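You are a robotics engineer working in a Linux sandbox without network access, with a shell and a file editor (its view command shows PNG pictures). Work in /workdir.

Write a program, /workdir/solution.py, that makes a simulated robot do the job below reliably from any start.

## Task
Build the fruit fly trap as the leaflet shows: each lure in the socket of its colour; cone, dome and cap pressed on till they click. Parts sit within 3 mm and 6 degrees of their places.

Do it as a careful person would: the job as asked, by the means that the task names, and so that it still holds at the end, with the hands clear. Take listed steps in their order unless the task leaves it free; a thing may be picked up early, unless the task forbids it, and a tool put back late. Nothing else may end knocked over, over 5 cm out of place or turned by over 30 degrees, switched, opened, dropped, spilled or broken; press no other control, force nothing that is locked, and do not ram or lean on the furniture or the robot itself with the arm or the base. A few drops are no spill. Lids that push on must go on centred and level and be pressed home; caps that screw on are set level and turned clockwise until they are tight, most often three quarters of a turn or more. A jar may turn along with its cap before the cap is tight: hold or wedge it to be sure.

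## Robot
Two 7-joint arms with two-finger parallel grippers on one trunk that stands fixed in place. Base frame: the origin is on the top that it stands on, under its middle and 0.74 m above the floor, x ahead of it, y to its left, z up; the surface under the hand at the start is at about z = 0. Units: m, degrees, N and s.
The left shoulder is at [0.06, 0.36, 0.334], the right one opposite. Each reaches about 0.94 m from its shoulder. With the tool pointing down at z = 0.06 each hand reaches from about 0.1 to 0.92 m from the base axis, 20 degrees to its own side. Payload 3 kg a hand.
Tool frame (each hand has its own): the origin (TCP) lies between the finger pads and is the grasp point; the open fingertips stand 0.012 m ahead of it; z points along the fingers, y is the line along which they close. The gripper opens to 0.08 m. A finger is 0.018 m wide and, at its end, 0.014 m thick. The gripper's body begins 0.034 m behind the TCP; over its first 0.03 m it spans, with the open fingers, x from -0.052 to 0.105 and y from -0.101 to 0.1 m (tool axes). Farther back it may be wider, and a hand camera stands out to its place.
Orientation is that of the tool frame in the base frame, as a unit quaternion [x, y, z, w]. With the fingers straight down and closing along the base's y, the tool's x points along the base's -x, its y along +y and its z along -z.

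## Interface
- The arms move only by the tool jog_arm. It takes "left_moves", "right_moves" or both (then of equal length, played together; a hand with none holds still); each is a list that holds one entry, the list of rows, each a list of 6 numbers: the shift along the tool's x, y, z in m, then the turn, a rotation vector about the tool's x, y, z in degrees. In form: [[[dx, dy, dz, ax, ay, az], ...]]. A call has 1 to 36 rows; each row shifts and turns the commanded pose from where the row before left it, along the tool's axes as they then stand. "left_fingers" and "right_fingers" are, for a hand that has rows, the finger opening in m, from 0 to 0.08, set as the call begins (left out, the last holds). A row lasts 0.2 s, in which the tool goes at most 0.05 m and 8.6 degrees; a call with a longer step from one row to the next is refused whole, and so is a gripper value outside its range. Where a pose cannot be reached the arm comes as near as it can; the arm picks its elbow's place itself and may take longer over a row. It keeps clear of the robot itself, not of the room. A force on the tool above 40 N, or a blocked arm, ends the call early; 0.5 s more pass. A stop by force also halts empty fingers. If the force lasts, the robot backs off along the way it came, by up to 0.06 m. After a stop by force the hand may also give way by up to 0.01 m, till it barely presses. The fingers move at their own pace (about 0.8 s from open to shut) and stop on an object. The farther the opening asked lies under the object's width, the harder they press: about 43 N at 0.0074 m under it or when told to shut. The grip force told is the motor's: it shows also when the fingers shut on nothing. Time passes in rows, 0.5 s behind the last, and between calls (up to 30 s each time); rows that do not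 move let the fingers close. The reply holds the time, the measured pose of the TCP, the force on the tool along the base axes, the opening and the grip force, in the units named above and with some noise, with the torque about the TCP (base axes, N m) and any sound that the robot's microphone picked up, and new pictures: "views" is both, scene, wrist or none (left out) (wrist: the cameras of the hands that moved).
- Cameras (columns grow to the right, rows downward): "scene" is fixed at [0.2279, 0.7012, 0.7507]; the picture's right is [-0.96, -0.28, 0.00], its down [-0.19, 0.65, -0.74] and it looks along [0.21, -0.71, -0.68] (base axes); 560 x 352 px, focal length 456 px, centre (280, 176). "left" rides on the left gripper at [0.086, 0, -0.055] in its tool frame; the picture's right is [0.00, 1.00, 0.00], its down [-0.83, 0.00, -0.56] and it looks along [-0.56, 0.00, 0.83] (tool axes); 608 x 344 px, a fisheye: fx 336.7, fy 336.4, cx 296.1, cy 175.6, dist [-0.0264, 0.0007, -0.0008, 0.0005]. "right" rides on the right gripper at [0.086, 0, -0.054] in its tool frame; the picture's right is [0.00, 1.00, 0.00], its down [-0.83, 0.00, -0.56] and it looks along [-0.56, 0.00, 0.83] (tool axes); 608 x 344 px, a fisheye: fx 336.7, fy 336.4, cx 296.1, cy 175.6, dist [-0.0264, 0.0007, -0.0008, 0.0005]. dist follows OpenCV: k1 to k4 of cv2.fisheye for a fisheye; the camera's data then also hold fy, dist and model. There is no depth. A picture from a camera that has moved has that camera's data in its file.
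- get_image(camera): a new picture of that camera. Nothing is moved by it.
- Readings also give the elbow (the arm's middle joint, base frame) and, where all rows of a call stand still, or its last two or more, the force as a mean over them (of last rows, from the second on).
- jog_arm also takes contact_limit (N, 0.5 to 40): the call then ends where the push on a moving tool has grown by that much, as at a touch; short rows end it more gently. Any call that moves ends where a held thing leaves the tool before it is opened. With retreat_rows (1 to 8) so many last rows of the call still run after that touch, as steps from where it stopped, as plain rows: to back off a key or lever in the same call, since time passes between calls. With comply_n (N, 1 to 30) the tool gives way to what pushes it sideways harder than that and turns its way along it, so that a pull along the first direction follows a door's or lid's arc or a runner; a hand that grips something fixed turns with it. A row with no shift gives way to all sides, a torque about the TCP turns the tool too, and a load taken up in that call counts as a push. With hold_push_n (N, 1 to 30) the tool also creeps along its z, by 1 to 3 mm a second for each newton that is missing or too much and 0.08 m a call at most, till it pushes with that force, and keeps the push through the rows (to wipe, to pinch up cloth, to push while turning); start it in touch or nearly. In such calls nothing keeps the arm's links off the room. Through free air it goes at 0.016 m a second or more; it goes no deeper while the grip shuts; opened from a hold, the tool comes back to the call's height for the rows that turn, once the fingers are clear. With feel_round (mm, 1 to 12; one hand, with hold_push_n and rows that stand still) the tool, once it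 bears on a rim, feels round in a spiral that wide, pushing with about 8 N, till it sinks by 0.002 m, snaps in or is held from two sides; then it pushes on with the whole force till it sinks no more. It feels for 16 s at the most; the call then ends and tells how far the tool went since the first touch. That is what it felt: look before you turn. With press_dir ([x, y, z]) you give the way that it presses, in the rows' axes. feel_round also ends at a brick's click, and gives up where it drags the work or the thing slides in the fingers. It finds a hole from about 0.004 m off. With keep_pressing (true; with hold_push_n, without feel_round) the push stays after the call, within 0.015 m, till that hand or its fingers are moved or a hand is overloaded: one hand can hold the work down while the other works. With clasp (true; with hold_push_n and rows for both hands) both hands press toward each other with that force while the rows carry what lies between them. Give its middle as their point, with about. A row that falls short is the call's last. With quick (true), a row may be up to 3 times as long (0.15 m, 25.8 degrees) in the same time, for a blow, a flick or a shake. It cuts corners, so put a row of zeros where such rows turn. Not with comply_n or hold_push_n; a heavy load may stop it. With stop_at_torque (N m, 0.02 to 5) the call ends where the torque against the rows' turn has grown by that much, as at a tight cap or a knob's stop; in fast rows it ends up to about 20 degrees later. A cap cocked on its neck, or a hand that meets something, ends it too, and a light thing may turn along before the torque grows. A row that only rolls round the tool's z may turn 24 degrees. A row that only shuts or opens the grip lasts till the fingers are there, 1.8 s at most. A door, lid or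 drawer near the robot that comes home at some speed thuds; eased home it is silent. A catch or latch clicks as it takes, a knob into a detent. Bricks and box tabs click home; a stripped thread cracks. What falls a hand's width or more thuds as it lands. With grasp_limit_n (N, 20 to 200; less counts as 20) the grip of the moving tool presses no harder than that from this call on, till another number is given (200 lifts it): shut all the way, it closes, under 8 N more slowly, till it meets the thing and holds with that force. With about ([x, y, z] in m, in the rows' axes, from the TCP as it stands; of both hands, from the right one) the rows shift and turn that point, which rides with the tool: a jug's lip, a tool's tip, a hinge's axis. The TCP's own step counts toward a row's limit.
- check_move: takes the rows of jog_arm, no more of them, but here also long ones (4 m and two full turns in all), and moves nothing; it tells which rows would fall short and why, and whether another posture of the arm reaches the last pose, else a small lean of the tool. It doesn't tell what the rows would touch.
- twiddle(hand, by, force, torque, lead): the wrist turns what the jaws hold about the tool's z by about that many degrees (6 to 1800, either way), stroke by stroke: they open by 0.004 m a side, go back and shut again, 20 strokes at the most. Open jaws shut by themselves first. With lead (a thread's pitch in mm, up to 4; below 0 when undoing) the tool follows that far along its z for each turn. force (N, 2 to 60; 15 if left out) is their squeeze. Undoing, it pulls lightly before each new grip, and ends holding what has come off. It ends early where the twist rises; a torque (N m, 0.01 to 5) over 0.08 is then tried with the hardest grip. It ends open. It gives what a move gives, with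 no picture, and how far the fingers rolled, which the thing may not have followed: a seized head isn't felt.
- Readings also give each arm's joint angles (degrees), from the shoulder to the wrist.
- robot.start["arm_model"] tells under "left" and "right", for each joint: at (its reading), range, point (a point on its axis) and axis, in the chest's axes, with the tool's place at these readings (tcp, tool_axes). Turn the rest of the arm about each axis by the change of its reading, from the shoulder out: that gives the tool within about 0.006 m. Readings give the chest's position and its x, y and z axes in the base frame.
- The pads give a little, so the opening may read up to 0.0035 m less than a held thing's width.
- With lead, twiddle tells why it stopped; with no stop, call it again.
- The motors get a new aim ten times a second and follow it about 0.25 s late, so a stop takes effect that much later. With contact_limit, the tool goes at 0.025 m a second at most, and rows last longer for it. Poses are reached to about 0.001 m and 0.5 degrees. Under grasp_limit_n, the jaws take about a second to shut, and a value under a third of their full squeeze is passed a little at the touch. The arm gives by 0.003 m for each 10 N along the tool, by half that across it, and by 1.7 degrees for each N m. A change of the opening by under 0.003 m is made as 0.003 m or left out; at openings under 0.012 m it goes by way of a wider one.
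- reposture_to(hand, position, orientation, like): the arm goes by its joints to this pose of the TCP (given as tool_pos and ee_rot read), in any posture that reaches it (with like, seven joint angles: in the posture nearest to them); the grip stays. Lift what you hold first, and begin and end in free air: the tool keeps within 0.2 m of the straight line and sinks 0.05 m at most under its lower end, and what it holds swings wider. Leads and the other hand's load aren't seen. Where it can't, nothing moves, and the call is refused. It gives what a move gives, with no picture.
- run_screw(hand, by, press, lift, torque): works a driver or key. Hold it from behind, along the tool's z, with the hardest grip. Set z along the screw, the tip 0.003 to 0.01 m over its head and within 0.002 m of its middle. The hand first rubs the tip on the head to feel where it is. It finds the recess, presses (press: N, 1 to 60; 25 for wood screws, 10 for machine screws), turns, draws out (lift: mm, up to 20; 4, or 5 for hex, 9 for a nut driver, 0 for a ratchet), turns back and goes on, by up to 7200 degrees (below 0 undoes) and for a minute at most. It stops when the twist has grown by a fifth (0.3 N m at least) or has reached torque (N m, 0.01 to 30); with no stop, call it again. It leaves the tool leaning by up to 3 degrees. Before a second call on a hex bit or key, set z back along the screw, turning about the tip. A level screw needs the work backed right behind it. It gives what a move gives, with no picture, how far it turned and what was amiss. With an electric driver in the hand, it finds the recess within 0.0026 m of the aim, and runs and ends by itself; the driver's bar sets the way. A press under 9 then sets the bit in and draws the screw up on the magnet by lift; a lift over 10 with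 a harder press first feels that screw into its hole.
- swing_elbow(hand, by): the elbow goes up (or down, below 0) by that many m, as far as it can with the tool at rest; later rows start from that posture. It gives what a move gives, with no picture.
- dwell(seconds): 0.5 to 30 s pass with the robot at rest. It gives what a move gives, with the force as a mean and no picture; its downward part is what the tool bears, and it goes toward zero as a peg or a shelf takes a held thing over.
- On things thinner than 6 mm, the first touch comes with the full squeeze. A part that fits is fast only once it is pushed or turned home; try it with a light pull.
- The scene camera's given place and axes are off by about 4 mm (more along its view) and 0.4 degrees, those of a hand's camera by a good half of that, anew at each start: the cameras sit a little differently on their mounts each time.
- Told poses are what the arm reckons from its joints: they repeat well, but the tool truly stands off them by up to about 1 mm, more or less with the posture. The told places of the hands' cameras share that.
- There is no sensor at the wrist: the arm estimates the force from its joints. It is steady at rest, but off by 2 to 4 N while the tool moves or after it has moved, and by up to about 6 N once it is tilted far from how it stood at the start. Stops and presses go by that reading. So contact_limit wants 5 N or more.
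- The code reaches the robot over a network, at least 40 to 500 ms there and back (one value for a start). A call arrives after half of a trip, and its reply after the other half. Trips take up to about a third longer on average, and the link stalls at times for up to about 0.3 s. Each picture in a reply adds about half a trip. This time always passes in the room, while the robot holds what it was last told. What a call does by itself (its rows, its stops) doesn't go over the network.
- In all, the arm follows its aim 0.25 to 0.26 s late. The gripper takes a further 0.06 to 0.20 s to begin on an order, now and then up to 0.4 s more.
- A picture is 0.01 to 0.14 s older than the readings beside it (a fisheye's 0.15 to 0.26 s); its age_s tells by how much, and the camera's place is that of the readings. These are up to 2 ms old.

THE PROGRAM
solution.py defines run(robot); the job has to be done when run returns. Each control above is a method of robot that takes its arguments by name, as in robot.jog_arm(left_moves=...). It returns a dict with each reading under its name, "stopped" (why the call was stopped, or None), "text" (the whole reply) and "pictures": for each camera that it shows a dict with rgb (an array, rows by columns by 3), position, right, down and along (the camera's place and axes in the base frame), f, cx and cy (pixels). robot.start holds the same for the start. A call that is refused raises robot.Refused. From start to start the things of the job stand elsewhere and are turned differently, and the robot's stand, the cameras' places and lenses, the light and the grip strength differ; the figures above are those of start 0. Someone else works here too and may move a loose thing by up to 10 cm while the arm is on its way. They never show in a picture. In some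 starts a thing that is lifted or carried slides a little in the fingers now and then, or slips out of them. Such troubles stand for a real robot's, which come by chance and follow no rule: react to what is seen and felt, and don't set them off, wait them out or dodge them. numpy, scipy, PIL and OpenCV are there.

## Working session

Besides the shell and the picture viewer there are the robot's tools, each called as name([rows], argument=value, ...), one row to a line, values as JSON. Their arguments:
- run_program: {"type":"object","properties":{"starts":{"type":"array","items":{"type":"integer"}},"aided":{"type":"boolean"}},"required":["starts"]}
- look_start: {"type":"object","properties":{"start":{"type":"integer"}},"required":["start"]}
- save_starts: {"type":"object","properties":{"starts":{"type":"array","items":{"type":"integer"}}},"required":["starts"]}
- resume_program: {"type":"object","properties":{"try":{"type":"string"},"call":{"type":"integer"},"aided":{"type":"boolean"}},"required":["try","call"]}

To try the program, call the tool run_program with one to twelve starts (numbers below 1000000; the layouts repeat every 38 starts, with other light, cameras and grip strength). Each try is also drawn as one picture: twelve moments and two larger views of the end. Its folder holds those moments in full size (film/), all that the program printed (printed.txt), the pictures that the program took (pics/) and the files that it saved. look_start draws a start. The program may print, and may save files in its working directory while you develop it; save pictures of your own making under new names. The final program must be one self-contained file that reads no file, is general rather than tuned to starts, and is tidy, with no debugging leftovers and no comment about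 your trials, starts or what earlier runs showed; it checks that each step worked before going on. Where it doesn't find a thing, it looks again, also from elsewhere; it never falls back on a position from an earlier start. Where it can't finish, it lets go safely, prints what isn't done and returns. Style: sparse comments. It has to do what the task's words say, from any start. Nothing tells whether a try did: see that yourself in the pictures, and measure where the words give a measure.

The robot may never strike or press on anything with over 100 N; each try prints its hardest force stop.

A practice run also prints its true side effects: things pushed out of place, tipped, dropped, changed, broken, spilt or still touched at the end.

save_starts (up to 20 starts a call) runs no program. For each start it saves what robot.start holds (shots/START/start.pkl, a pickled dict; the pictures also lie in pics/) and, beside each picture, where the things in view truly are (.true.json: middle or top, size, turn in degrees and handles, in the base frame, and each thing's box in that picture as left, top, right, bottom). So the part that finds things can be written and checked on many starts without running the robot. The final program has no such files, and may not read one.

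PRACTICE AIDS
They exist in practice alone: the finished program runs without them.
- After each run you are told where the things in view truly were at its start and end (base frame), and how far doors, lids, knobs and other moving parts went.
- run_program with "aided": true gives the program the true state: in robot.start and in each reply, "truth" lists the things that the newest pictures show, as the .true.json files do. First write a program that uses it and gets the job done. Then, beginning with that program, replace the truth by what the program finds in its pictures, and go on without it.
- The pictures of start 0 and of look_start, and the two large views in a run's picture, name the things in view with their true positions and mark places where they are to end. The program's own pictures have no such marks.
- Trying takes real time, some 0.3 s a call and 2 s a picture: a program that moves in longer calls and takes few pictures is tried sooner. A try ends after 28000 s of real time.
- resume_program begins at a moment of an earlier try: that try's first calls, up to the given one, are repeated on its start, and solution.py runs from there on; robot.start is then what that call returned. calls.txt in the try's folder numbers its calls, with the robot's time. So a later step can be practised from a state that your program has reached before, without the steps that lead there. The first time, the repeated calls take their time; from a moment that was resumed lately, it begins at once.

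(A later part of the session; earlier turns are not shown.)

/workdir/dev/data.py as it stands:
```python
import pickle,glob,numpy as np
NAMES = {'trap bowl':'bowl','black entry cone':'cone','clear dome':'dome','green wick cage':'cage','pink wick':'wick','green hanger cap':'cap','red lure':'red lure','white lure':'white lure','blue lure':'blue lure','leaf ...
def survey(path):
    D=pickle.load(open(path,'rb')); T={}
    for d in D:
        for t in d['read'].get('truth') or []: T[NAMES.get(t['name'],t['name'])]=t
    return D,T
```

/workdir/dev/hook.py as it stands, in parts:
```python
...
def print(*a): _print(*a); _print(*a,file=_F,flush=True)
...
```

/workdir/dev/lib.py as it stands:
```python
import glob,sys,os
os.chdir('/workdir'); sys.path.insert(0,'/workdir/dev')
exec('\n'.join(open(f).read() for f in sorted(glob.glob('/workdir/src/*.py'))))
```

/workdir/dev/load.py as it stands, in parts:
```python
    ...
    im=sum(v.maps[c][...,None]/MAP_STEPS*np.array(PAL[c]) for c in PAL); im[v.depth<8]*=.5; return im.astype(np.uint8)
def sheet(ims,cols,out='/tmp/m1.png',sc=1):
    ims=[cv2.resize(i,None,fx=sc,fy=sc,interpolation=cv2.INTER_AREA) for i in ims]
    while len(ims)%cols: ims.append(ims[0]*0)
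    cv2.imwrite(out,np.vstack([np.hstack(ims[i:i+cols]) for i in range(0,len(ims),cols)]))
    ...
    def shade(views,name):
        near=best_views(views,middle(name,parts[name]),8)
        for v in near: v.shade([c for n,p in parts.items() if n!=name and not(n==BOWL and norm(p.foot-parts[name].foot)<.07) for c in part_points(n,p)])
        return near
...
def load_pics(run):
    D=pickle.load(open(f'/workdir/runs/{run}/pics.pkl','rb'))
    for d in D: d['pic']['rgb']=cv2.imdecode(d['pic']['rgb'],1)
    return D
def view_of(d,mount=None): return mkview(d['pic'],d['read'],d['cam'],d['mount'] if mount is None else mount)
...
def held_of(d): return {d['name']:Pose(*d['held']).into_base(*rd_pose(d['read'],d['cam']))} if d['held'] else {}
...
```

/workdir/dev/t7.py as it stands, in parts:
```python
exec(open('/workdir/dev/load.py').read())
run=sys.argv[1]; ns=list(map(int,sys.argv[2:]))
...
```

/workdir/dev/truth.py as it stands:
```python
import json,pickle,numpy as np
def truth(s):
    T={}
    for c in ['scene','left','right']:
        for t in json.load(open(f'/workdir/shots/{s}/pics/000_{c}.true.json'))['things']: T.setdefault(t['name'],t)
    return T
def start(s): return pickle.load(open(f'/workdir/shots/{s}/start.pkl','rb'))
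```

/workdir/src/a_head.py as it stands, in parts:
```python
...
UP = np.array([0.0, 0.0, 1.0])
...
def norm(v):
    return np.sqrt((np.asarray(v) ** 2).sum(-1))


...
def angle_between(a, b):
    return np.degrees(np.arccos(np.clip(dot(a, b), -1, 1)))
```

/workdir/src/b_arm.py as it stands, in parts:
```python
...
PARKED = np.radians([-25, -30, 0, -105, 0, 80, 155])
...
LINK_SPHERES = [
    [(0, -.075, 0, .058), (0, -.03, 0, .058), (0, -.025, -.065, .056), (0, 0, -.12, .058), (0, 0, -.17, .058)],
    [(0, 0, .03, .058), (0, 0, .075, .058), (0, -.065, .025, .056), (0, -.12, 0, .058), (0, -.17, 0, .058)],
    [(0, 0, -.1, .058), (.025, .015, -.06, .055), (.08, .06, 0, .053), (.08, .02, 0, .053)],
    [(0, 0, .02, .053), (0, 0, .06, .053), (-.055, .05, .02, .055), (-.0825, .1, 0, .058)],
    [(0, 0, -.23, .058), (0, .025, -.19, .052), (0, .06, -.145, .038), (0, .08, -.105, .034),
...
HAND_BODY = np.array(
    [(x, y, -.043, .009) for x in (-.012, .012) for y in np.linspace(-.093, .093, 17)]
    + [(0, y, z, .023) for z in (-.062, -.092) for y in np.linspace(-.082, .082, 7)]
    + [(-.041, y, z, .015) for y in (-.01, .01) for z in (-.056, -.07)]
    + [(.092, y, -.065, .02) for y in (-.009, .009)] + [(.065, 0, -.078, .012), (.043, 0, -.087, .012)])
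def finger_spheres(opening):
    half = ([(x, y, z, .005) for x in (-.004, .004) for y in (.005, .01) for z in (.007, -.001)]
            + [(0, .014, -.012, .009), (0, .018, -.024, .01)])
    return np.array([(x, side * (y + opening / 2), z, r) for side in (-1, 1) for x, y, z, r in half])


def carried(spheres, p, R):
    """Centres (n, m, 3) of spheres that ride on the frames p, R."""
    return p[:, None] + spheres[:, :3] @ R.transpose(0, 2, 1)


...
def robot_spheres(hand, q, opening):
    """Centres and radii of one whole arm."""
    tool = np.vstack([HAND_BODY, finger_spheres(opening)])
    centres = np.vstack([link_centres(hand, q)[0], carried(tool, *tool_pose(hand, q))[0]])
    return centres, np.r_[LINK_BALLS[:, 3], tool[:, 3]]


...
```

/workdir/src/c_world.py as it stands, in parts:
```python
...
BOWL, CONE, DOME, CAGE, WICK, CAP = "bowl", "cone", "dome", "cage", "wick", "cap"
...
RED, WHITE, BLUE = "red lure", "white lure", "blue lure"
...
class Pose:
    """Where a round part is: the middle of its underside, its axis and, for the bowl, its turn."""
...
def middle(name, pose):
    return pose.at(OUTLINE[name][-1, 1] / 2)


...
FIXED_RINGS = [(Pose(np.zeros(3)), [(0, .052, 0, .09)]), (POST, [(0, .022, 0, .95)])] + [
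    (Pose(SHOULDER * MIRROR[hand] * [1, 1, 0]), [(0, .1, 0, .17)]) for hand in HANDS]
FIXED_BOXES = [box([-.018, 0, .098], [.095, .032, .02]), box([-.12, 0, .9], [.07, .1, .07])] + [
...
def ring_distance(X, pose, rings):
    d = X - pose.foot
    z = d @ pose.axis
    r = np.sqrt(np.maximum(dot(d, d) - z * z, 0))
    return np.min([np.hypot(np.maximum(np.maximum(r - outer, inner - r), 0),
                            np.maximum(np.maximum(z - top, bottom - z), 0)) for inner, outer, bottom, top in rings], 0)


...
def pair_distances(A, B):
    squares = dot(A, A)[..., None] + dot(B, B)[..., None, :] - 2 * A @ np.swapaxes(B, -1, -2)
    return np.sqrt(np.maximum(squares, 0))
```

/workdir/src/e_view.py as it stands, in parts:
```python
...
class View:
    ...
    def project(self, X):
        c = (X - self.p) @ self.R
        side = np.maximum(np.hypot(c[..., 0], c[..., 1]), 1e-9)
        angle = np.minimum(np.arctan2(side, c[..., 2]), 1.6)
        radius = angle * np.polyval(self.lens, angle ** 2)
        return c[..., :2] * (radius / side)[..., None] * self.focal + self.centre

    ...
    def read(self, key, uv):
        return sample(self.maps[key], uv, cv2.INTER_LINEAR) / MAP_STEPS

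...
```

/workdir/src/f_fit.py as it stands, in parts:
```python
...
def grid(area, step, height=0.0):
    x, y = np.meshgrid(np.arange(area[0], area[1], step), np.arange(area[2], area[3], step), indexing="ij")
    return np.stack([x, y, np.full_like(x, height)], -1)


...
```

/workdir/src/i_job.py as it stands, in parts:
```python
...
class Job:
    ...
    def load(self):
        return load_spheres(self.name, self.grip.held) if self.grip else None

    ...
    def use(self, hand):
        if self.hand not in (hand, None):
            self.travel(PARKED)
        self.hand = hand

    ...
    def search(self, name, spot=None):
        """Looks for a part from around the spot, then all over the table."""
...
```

```bash
cd /workdir && cat > dev/t8.py <<'EOF'
exec(open('/workdir/dev/load.py').read())
import re,collections
O=pickle.load(open('runs/014_start8/probe.pkl','rb'))
print(collections.Counter(re.sub(r'[-\d.]+','#',o[3])[:110] for o in O).most_common(12))
import matplotlib; matplotlib.use('Agg'); import matplotlib.pyplot as plt
fig,ax=plt.subplots(1,3,figsize=(18,8))
S=np.vstack([HAND_BODY,finger_spheres(.04)])
for base,p,R,t,q in O:
    k=[(.06,.36),(.06,-.36),(0,0)].index(base)
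    X=carried(S,p[None],R[None])[0]; r=norm(X[:,:2]-base)-S[:,3]; i=r.argmin()
    m=re.search(r"row 2: ([^;]*); short by ([\d.]+) m",t)
    if 'every row' in t: ax[k].plot(r[i],X[i,2],'g.')
    elif m and 'body' in m[1]: ax[k].plot([r[i],r[i]+float(m[2])],[X[i,2]]*2,'r-',lw=.5); ax[k].plot(r[i],X[i,2],'rx'); ax[k].plot(r[i]+float(m[2]),X[i,2],'b.')
    else: ax[k].plot(r[i],X[i,2],'y+')
for a in ax: a.grid()
plt.tight_layout(); plt.savefig('/tmp/m1.png',dpi=80)
EOF
python dev/t8.py
```

```text
[('every row is in reach', 110), ("right hand would fall short: row #, # (row #: the arm would meet the robot's body; short by # m and # degrees;", 100), ("right hand would fall short: row # (row #: the arm would meet the robot's body; short by # m and # degrees; no", 54), ('right hand would fall short: row # (row #: the arm would meet the other arm; short by # m and # degrees; no cl', 42), ('right hand would fall short: row # (row #: joint # at its end (# is at the shoulder); short by # m and # degre', 17), ('right hand would fall short: row # (row #: joint #, # at its end (# is at the shoulder); short by # m and # de', 9), ('right hand would fall short: row #, # (row #: joint # at its end (# is at the shoulder); short by # m and # de', 8), ('right hand would fall short: row #, # (row #: joint #, # at its end (# is at the shoulder); short by # m and #', 8), ('right hand would fall short: row #, # (row #: the arm would meet the other arm; short by # m and # degrees; no', 5), ("right hand would fall short: row # (row #: the arm would meet the robot's body; short by # m and # degrees; an", 5), ('right hand would fall short: row #, # (row #: the arm is stretched; short by # m and # degrees; no clear postu', 3), ('right hand would fall short: row #, # (row #: the arm would meet the other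 arm; short by # m and # degrees; an', 2)]Traceback (most recent call last):
  File "/workdir/dev/t8.py", line 5, in <module>
    import matplotlib; matplotlib.use('Agg'); import matplotlib.pyplot as plt
    ^^^^^^^^^^^^^^^^^
ModuleNotFoundError: No module named 'matplotlib'
```

```bash
cd /workdir && cat > dev/t8.py <<'EOF'
exec(open('/workdir/dev/load.py').read())
import re,collections
O=pickle.load(open('runs/014_start8/probe.pkl','rb'))
S=np.vstack([HAND_BODY,finger_spheres(.04)])
im=np.full((800,1800,3),255,np.uint8)
px=lambda k,r,z:(int(600*k+r*2500),int(780-z*1800))
for k in range(3):
    for r in np.arange(0,.22,.02): cv2.line(im,px(k,r,0),px(k,r,.42),(200,200,200)); cv2.putText(im,'%d'%round(r*1000),px(k,r,-.008),0,.4,(0,0,0))
    for z in np.arange(0,.42,.05): cv2.line(im,px(k,0,z),px(k,.22,z),(200,200,200))
for n,(base,p,R,t,q) in enumerate(O):
    k=[(.06,.36),(.06,-.36),(0,0)].index(base)
    X=carried(S,p[None],R[None])[0]; r=norm(X[:,:2]-base)-S[:,3]; i=r.argmin()
    m=re.search(r"row 2: ([^;]*); short by ([\d.]+) m",t)
    if 'every row' in t: cv2.circle(im,px(k,r[i],X[i,2]),4,(0,180,0),-1)
    elif m and ('body' in m[1] or 'other' in m[1]):
        c=(0,0,255) if 'body' in m[1] else (255,0,255)
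        cv2.line(im,px(k,r[i],X[i,2]),px(k,r[i]+float(m[2]),X[i,2]),c); cv2.circle(im,px(k,r[i],X[i,2]),3,c,-1); cv2.circle(im,px(k,r[i]+float(m[2]),X[i,2]),3,(255,0,0),-1)
    else: cv2.circle(im,px(k,r[i],X[i,2]),3,(0,200,200),1)
    if n%25==0: print(p.round(3),t[:330])
cv2.imwrite('/tmp/m1.png',im)
EOF
python dev/t8.py
```

```text
[0.188 0.215 0.128] every row is in reach
[0.278 0.382 0.081] every row is in reach
[0.106 0.165 0.06 ] right hand would fall short: row 2 (row 2: the arm would meet the robot's body; short by 0.004 m and 0.0 degrees; no clear posture reaches the last pose from here; it does with the tool turned by [10.0, 11.0, -1.0] degrees about the base axes)
[0.06  0.201 0.128] right hand would fall short: row 2 (row 2: the arm would meet the other arm; short by 0.035 m and 0.0 degrees; no clear posture reaches the last pose from here; it does with the tool turned by [9.0, -12.0, 0.0] degrees about the base axes)
[0.083 0.203 0.107] right hand would fall short: row 2 (row 2: the arm would meet the other arm; short by 0.036 m and 0.0 degrees; no clear posture reaches the last pose from here; it does with the tool turned by [10.0, 11.0, 0.0] degrees about the base axes)
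[0.211 0.291 0.06 ] right hand would fall short: row 2 (row 2: the arm would meet the robot's body; short by 0.024 m and 0.0 degrees; no clear posture reaches the last pose from here; it does with the tool turned by [3.0, 15.0, 0.0] degrees about the base axes)
[0.001 0.186 0.099] right hand would fall short: row 1, 2 (row 1: the arm would meet the robot's body; short by 0.023 m and 1.0 degrees; another posture of the arm reaches the last pose)
[ 0.149 -0.165  0.06 ] right hand would fall short: row 1, 2 (row 1: the arm would meet the robot's body; short by 0.284 m and 33.0 degrees; another posture of the arm reaches the last pose)
[ 0.285 -0.411  0.071] right hand would fall short: row 1, 2 (row 1: the arm would meet the robot's body; short by 0.169 m and 47.0 degrees; no clear posture reaches the last pose from here; it does with the tool turned by [-3.0, 26.0, -15.0] degrees about the base axes)
[ 0.14  -0.235  0.02 ] right hand would fall short: row 1, 2 (row 1: the arm would meet the robot's body; short by 0.28 m and 12.0 degrees; no clear posture reaches the last pose from here; it does with the tool turned by [-29.0, -7.0, 0.0] degrees about the base axes)
[ 0.217 -0.298  0.06 ] right hand would fall short: row 1, 2 (row 1: the arm would meet the robot's body; short by 0.153 m and 24.0 degrees; no clear posture reaches the last pose from here)
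[ 0.225 -0.481  0.061] right hand would fall short: row 2 (row 2: joint 4 at its end (1 is at the shoulder); short by 0.034 m and 0.0 degrees; another posture of the arm reaches the last pose)
[0.058 0.148 0.06 ] right hand would fall short: row 1, 2 (row 1: the arm would meet the robot's body; short by 0.062 m and 6.0 degrees; another posture of the arm reaches the last pose)
[0.126 0.125 0.02 ] every row is in reach
[ 0.188 -0.113  0.06 ] every row is in reach
```

View /tmp/m1.png

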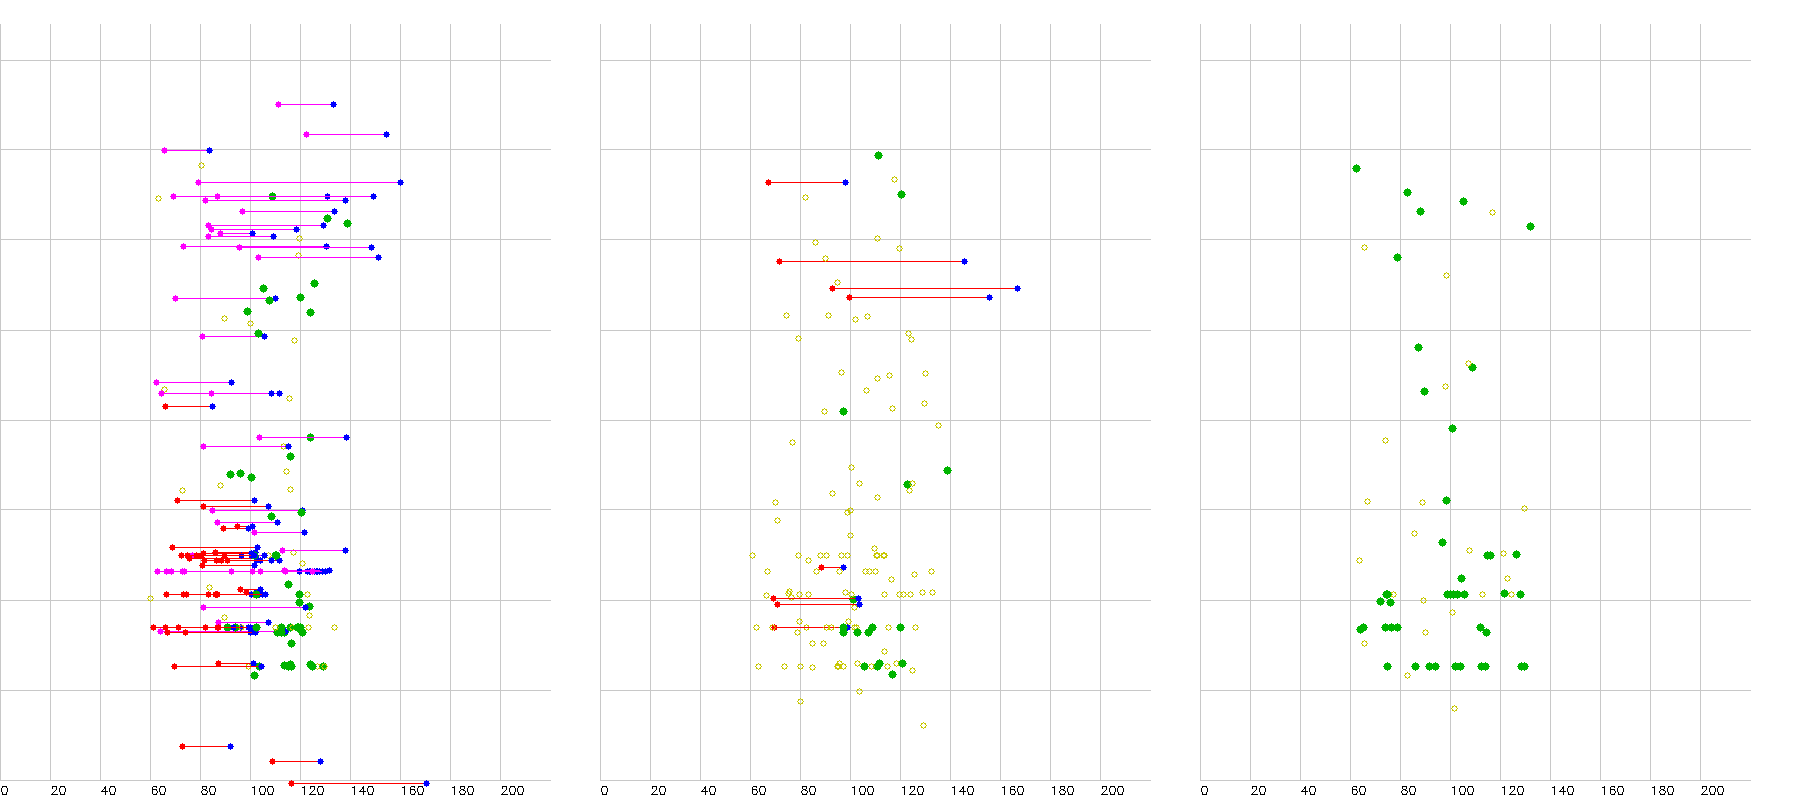

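```bash
cd /workdir && cat > dev/t8.py <<'EOF'
exec(open('/workdir/dev/load.py').read())
import re,collections
O=pickle.load(open('runs/014_start8/probe.pkl','rb'))
C,Rr=robot_spheres('left',PARKED,.08)
L7=np.array(LINK_SPHERES[6])
sets={'hand':HAND_BODY[:48],'cam':HAND_BODY[48:],'fing':finger_spheres(.04),'l7':L7}
rows=[]
for base,p,R,t,q in O:
    if base!=(.06,.36): continue
    m=re.search(r"\(row 2: ([^;]*); short by ([\d.]+) m",t)
    if 'every row' in t: kind,s='ok',0
    elif m and ('body' in m[1] or 'other' in m[1]): kind,s=('body' if 'body' in m[1] else 'arm'),float(m[2])
    else: continue
    g=[];b=[]
    for k,S in sets.items():
        X=carried(S,p[None],R[None])[0]
        g.append((pair_distances(X,C)-Rr-S[:,3:]).min()+s)
        b.append((ring_distance(X,Pose(np.array([.06,.36,0])),[(0,0,0,.14)])-S[:,3]).min()+s)
    rows.append((kind,round(p[2],3),round(s*1000),(np.array(g)*1000).round(),(np.array(b)*1000).round(),round(angle_between(R[:,2],-UP))))
for kind in ('arm','body'):
    for r in sorted([r for r in rows if r[0]==kind],key=lambda r:r[1]): print(*r)
ok=[r for r in rows if r[0]=='ok']; print(np.sort([r[3] for r in ok],0)[:4],np.sort([r[4] for r in ok],0)[:4])
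EOF
python dev/t8.py
```

```text
arm 0.02 50 [ 88. 154. 181.  88.] [114. 168. 193. 136.] 47
arm 0.02 20 [ 82.  75. 135.  55.] [130. 108. 147. 113.] 3
arm 0.06 24 [ 55. 114. 137.  84.] [111. 162. 175. 146.] 26
arm 0.06 29 [ 73.  55. 121.  83.] [131. 106. 157. 149.] 0
arm 0.06 28 [ 88.  76. 124.  80.] [145. 129. 162. 146.] 0
arm 0.06 63 [101.  75. 142.  77.] [159. 126. 174. 145.] 0
arm 0.06 20 [100.  71. 133.  76.] [158. 124. 172. 142.] 0
arm 0.06 4 [ 95.  73. 126.  77.] [152. 127. 166. 144.] 0
arm 0.06 61 [104.  77. 142.  80.] [161. 128. 175. 148.] 0
arm 0.06 50 [ 98.  71. 134.  75.] [155. 123. 169. 143.] 0
arm 0.06 31 [ 99.  71. 134.  75.] [157. 124. 172. 142.] 0
arm 0.06 58 [100.  75. 137.  79.] [158. 126. 171. 147.] 0
arm 0.06 46 [ 95.  68. 131.  72.] [152. 120. 166. 140.] 0
arm 0.06 25 [113.  85. 149.  86.] [171. 138. 189. 152.] 3
arm 0.06 4 [104.  75. 134.  77.] [162. 129. 176. 146.] 0
arm 0.06 16 [ 86.  77. 123.  81.] [143. 130. 162. 146.] 0
arm 0.06 41 [141.  85. 188. 107.] [198. 122. 231. 170.] 17
arm 0.061 18 [ 97.  78. 130.  77.] [155. 132. 169. 141.] 0
arm 0.094 20 [ 64. 137. 125. 104.] [122. 196. 177. 193.] 0
arm 0.107 36 [ 64.  90. 104.  59.] [122. 150. 158. 170.] 0
arm 0.128 35 [ 79.  84. 106.  38.] [144. 149. 164. 170.] 0
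arm 0.129 30 [ 35. 116.  91.  45.] [100. 179. 149. 179.] 4
arm 0.151 27 [59. 54. 81. 17.] [146. 137. 138. 174.] 12
arm 0.152 34 [ 64.  60. 129.  25.] [169. 125. 191. 174.] 18
arm 0.172 44 [ 35. 104. 107.  11.] [140. 215. 175. 206.] 0
arm 0.179 25 [42. 35. 65. 16.] [157. 153. 128. 187.] 22
arm 0.181 40 [ 29.  97. 114.  36.] [145. 210. 185. 223.] 20
arm 0.199 48 [ 41.  91. 122.  14.] [190. 222. 218. 245.] 4
arm 0.228 57 [47. 16. 85. 34.] [219. 222. 178. 248.] 27
arm 0.238 13 [37. 43. 92. 30.] [212. 189. 202. 248.] 0
arm 0.251 53 [40. 44. 72. 47.] [232. 265. 219. 288.] 15
arm 0.251 37 [65.  8. 93. 54.] [246. 228. 237. 285.] 0
arm 0.257 56 [ 82.  15. 105.  75.] [274. 245. 257. 305.] 0
arm 0.259 44 [46. 30. 78. 59.] [249. 237. 236. 290.] 0
arm 0.263 34 [ 9. 71. 73. 38.] [216. 233. 206. 269.] 0
arm 0.264 46 [ 9. 86. 74. 77.] [229. 266. 223. 291.] 8
arm 0.265 26 [39.  7. 79. 22.] [251. 198. 247. 271.] 16
arm 0.268 80 [53. 28. 81. 53.] [276. 268. 248. 302.] 0
arm 0.269 22 [13. 33. 39. 57.] [224. 260. 200. 276.] 36
arm 0.285 18 [ 95.   9. 110.  90.] [247. 225. 222. 278.] 0
arm 0.289 81 [44. 84. 70. 76.] [283. 303. 269. 337.] 0
arm 0.291 32 [38. 28. 44. 63.] [266. 275. 228. 303.] 24
body 0.02 5 [138.  67. 178. 106.] [189. 100. 204. 165.] 0
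body 0.02 9 [ 98.  64. 149.  71.] [148.  96. 169. 128.] 0
body 0.02 15 [140.  70. 182. 109.] [192. 103. 206. 167.] 0
body 0.02 17 [106.  68. 155.  93.] [155.  99. 175. 152.] 0
body 0.02 34 [136.  73. 179. 106.] [187. 100. 200. 165.] 0
body 0.02 28 [109.  71. 159.  94.] [159.  99. 176. 152.] 0
body 0.02 8 [ 60. 148. 146. 103.] [104. 184. 164. 161.] 21
body 0.02 19 [106.  73. 118. 103.] [120. 105.  92. 143.] 50
body 0.02 14 [ 60. 131. 140. 105.] [101. 182. 156. 162.] 19
body 0.02 54 [171. 177. 250. 106.] [212. 171. 276. 155.] 46
body 0.02 33 [ 56. 142. 145.  59.] [100. 184. 157. 116.] 0
body 0.02 6 [ 87.  61. 141.  60.] [136.  93. 160. 117.] 0
body 0.02 39 [137.  74. 180. 107.] [187. 100. 200. 165.] 0
body 0.02 35 [ 62. 135. 147.  54.] [105. 175. 159. 111.] 0
body 0.02 19 [103. 134. 187.  63.] [143. 128. 209. 107.] 40
body 0.02 28 [ 57. 145. 145.  57.] [102. 190. 158. 114.] 0
body 0.054 21 [125.  53. 157. 108.] [182. 102. 196. 170.] 0
body 0.06 16 [ 45. 127. 121.  91.] [103. 182. 159. 166.] 0
body 0.06 26 [120.  51. 151. 104.] [177. 101. 191. 169.] 0
body 0.06 12 [132.  50. 160. 109.] [189. 102. 203. 173.] 0
body 0.06 19 [ 50. 113. 120.  97.] [105. 166. 158. 163.] 0
body 0.06 26 [101.  51. 138.  96.] [158. 101. 177. 161.] 0
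body 0.06 23 [ 51. 101. 119.  89.] [106. 154. 156. 160.] 0
body 0.06 13 [ 47. 134. 122.  91.] [104. 189. 161. 169.] 0
body 0.06 37 [ 48. 124. 123.  98.] [104. 178. 158. 165.] 0
body 0.06 4 [ 46. 125. 118.  88.] [103. 181. 158. 166.] 6
body 0.06 34 [ 84.  52. 100.  83.] [125. 103. 109. 139.] 36
body 0.06 16 [73. 51. 92. 69.] [119. 102. 117. 133.] 20
body 0.06 29 [ 47. 120. 122.  98.] [104. 174. 158. 165.] 0
body 0.06 27 [ 84.  51. 111.  69.] [134. 103. 138. 130.] 12
body 0.06 16 [ 47. 110. 117.  95.] [103. 164. 155. 160.] 0
body 0.06 27 [ 45. 114. 118.  95.] [101. 167. 154. 160.] 0
body 0.06 30 [ 55.  74. 108.  71.] [112. 127. 142. 138.] 0
body 0.06 20 [ 51.  62. 100.  61.] [108. 115. 135. 128.] 0
body 0.06 24 [ 84.  46. 125.  66.] [142.  96. 163. 131.] 0
body 0.06 10 [ 44. 134. 122.  57.] [100. 181. 159. 120.] 30
body 0.06 20 [132.  50. 162. 100.] [190. 101. 204. 173.] 0
body 0.06 19 [ 51.  88. 115.  48.] [106. 140. 152. 113.] 0
body 0.06 23 [131.  51. 160.  98.] [189. 102. 202. 174.] 0
body 0.06 26 [ 50.  97. 119.  47.] [108. 148. 156. 113.] 4
body 0.066 31 [ 44. 133. 123.  98.] [103. 181. 162. 164.] 15
body 0.08 19 [ 49. 123. 112.  67.] [100. 185. 155. 131.] 42
body 0.088 6 [ 45. 132. 110.  84.] [101. 185. 158. 173.] 31
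body 0.14 19 [56. 27. 50. 38.] [121. 110. 104. 145.] 24
[[12.  3. 60. 29.]
 [16.  8. 82. 45.]
 [20. 15. 83. 46.]
 [34. 17. 88. 51.]] [[ 96.  91. 121. 110.]
 [ 97.  94. 130. 113.]
 [101. 102. 141. 117.]
 [102. 103. 146. 121.]]
```

```bash
cd /workdir && sed -i 's/\[(0, .1, 0, .17)\]/[(0, .095, 0, .17)]/' src/c_world.py && python dev/tplan.py 1 0 6; cat > dev/t9.py <<'EOF'
exec(open('/workdir/dev/load.py').read())
ims=[]
for run,names in (('011_start24',(RED,WHITE,WICK)),('011_start22',(BLUE,WICK)),('011_start8',(WICK,BLUE)),('009_start7',(RED,WICK))):
    D=load_pics(run)
    for n in names:
        d=[d for d in D if d['name']==n and d['tag']=='aim' and d['held']][0]; v=view_of(d); v.shade([]); h=held_of(d)[n]
        c=v.project(middle(n,h)).astype(int); im=cv2.copyMakeBorder(d['pic']['rgb'][:,:,::-1],100,100,100,100,0)[c[1]:c[1]+210,c[0]+55:c[0]+145]
        ims.append(cv2.resize(np.clip(im*1.6,0,255).astype(np.uint8),None,fx=4,fy=4,interpolation=cv2.INTER_CUBIC))
sheet(ims,5)
EOF
python dev/t9.py
```

```text
1 [0.361 0.201] 3s cone l-12:9 | red  FAIL[0.168 0.317] | whit l12:3 | blue l0:1 | dome r0:1 | cage l0:2 | wick r0:2 | cap r0:1
0 [0.255 0.109] 3s cone r0:1 | red  r-36:12 | whit r0:1 | blue r0:1 | dome l0:1 | cage l-24:6 | wick l0:3 | cap l0:1
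6 [0.184 0.143] 6s cone l12:5 | red  r-36:10 | whit r0:1 | blue l60:20> r-12:1 | dome r0:1 | cage l24:5 | wick r0:3 | cap r0:1
```

View /tmp/m1.png

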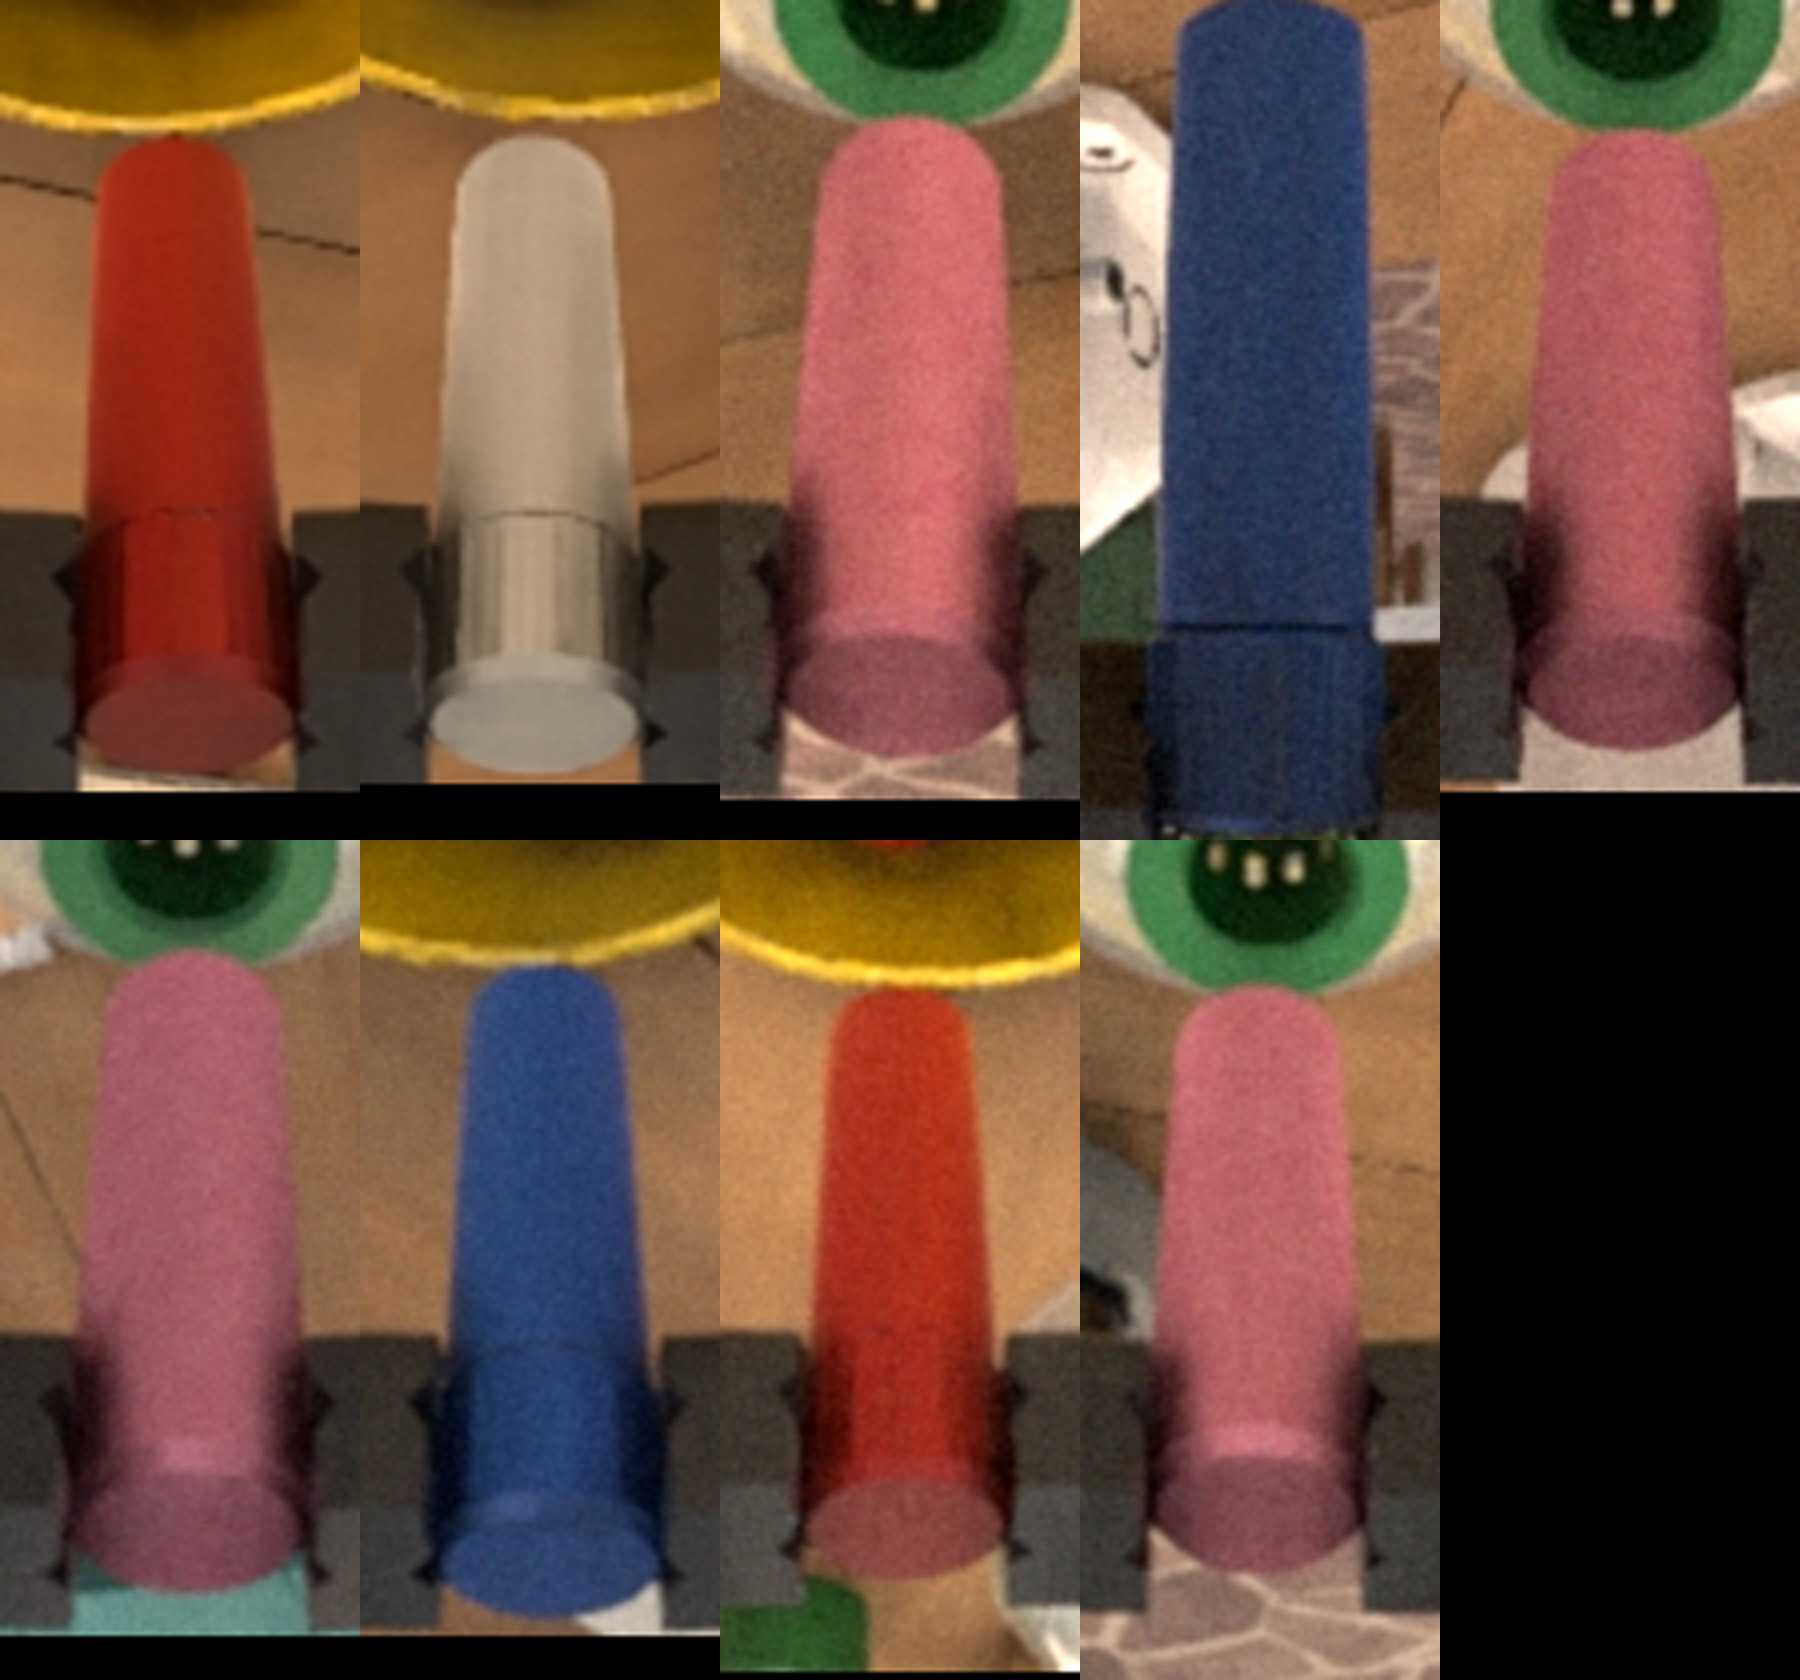

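```bash
cd /workdir && cat dev/shape.py; ls runs/*/pics.pkl
```

```text
exec(open('/workdir/dev/load.py').read())
from scipy.optimize import least_squares
# each set: views, parts(dict), mounts ; close-ups are their own sets sharing the start's mounts
def slim(v):
    for k in list(v.maps): v.maps[k]=v.maps[k].astype(np.float32)
    return v
PAR={BOWL:(lambda a:[(a[0],0),(a[1],a[2]-.3),(a[3],a[2]),(a[3],a[5]),(a[4],a[5]+.3),(a[4],48)],[61,65,36.5,68,62,40]),
 CONE:(lambda a:[(a[0],0),(a[1],a[2]),(a[3],a[4])],[19,19,12,8.5,30]),
 DOME:(lambda a:[(a[0],0),(a[1],10),(a[2],50),(a[3],60),(a[4],68),(a[5],79),(24.3,a[6]),(24.3,a[7]),(a[8],a[7]+.3),(a[8],108)],[67,67,65.5,61,55,38,86,100,19]),
 CAGE:(lambda a:[(a[0],0),(a[1],a[2]),(a[3],a[2]+.3),(a[3],a[4]),(a[5],54)],[14,14.5,40,19,52,18.5]),
 WICK:(lambda a:[(a[0],0),(a[0],a[1])],[10,60]),
 CAP:(lambda a:[(a[0],0),(a[1],a[2]),(a[3],a[4])],[24,24,33,23,36]),
 'lure':(lambda a:[(a[0],0),(a[0],a[1]),(a[2],a[1]+.2),(a[2],a[3])],[7.8,50,8.5,64])}
def setshape(k,a):
    for n in (LURES if k=='lure' else [k]): OUTLINE[n]=np.array(PAR[k][0](a))/1000
def sdf(rz,o):
    C=np.vstack([o[0]*[0,1],o,o[-1]*[0,1]]); d=np.diff(C,axis=0); t=np.clip(((rz[...,None,:]-C[:-1])*d).sum(-1)/(d*d).sum(-1),0,1)
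    dist=norm(rz[...,None,:]-C[:-1]-t[...,None]*d).min(-1); ins=rz[...,0]<np.interp(rz[...,1],o[:,1],o[:,0],0,0)
    return np.where(ins,-dist,dist)
def collect(store,v,n,pose):
    X,out=silhouette(n,pose,v.p); off,sh,hit=search_lines(v,X,out,COLOUR[n],5); k=sh&hit; px=norm(X-v.p)/v.focal[0]
    d=X-pose.foot; z=d@pose.axis; rad=d-z[:,None]*pose.axis; rz=np.c_[norm(rad),z]; o=OUTLINE[n]; U=np.linspace(0,len(o)-1,40*(len(o)-1)+1)
    poly=np.c_[np.interp(U,range(len(o)),o[:,0]),np.interp(U,range(len(o)),o[:,1])]; u=U[norm(rz[:,None]-poly).argmin(1)]
    store.setdefault('lure' if n in LURES else n,[]).append(np.c_[u,dot(out,unit(rad))/px,out@pose.axis/px,off,px][k])
    if n==BOWL:
        for key,cs,(r,z),col,w in [('sock',[socket(pose,l) for l in LURES],SOCKET_RING,[COLOUR[l] for l in LURES],.003),('rim',[pose.foot],BOWL_RIM,['warmth'],.0025)]:
            for c,co in zip(cs,col):
                X,out=ring_points(c+z*UP,UP,r,v.p); off,sh,hit=search_lines(v,X,out,co,5,w); k=sh&hit; px=norm(X-v.p)/v.focal[0]
                J=np.c_[dot(out,unit((X-c)*[1,1,0])),out[:,2],out@unit((c-pose.foot)+1e-9*UP)*(key=='sock')]
                store.setdefault(key,[]).append(np.c_[J/px[:,None],off][k])
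A={k:np.array(v[1],float) for k,v in PAR.items()}
for k in A: setshape(k,A[k])
def sets():
    for f in sorted(glob.glob('runs/008_*/survey.pkl'))[::2]:
        V,T,M=load_survey(f); P={n:tpose(T[n]) for n in PARTS if T[n]['tilt']<5}; P=calibrate(V,P,shader(P),5); P=calibrate(V,P,shader(P),2)
        for n in P:
            for v in shader(P)(V,n)[:3]: yield v,n,P[n]
    for s,dirs in ((7,['006_start7','007_start7']),(22,['006_start22']),(24,['006_start24'])):
        M={h:np.zeros(6) for h in HANDS}; G={}
        for f in [f for d in dirs for f in sorted(glob.glob(f'runs/{d}/*.pkl')) if f[:-4].split('_')[-1] in('hover','hover2','done','over')]:
            v,T,h,r=load_shot(f,M); held=f.split('/')[-1].split('_')[0] if 'over' in f.split('_')[-1][:4] else None
            P={n:tpose(T[n]) for n in PARTS if n in T and T[n]['tilt']<3}
            v.P=P
            for n in P:
                if n==held or P[n].foot[2]>.002 or norm(P[n].foot-v.p)>.33 or (n==BOWL and DOME in P and P[DOME].foot[2]>.02): continue
                G.setdefault((n,tuple(T[n]['centre'])),[]).append(v)
        P={}; 
        for i,((n,c),vs) in enumerate(G.items()):
            key=n+'#%d'%i; OUTLINE[key]=OUTLINE[n]; P[key]=vs[0].P[n]
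        GV=dict(zip(P,G.values()))
        def sh(views,key):
            n=key.split('#')[0]
            for v in GV[key]: v.shade([c for m,p in v.P.items() if m!=n and m!=BOWL for c in part_points(m,p)])
            return GV[key]
        global match
        m0=match; match=lambda v,n,p,r: m0(v,n.split('#')[0],p,r)
        allv=list({id(v):v for vs in GV.values() for v in vs}.values()); P0=dict(P)
        P=calibrate(allv,P,sh,5); P=calibrate(allv,P,sh,2); match=m0
        print(s,{h:(M[h]*1000).round(1) for h in M},' '.join('%s %s'%(k[:4],((P[k].foot-P0[k].foot)[:2]*1000).round(1)) for k in P))
        for key in P:
            for v in sh(None,key): yield v,key.split('#')[0],P[key]
for it in range(int(sys.argv[1])):
    store={}
    for v,n,p in sets(): collect(store,v,n,p)
    for k in A:
        Z=np.vstack(store[k]); a0=np.array(PAR[k][1]); o0=np.array(PAR[k][0](A[k]))/1000
        def f(a):
            d=np.array(PAR[k][0](a))/1000-o0; i=range(len(d))
            return np.r_[np.interp(Z[:,0],i,d[:,0])*Z[:,1]+np.interp(Z[:,0],i,d[:,1])*Z[:,2]-Z[:,3],(a-a0)*.1,(a-A[k])*.5]
        r=least_squares(f,A[k],loss='cauchy',f_scale=1.); A[k]=r.x; setshape(k,A[k]); e=r.fun[:len(Z)]; close=Z[:,4]<.0007
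        print(k,len(Z),r.x.round(2),'med %.2f'%np.median(np.abs(e)),'close bias %.2f'%np.median(-e[close]),'far bias %.2f'%np.median(-e[~close]))
    for k in ('sock','rim'):
        Z=np.vstack(store[k]); r=least_squares(lambda a:np.r_[Z[:,:3]@a/1000-Z[:,3],a*.01],np.zeros(3),loss='cauchy',f_scale=.7); d=r.x/1000
        if k=='sock': SOCKET_RING=(SOCKET_RING[0]+d[0],SOCKET_RING[1]+d[1]); SOCKET_CIRCLE+=d[2]
        else: BOWL_RIM=(BOWL_RIM[0]+d[0],BOWL_RIM[1]+d[1])
        print(k,len(Z),np.round(SOCKET_RING,5),round(SOCKET_CIRCLE,5),np.round(BOWL_RIM,5),'med %.2f'%np.median(np.abs(r.fun)))
runs/009_start0/pics.pkl
runs/009_start1/pics.pkl
runs/009_start22/pics.pkl
runs/009_start7/pics.pkl
runs/011_start0/pics.pkl
runs/011_start1/pics.pkl
runs/011_start22/pics.pkl
runs/011_start24/pics.pkl
runs/011_start6/pics.pkl
runs/011_start8/pics.pkl
```

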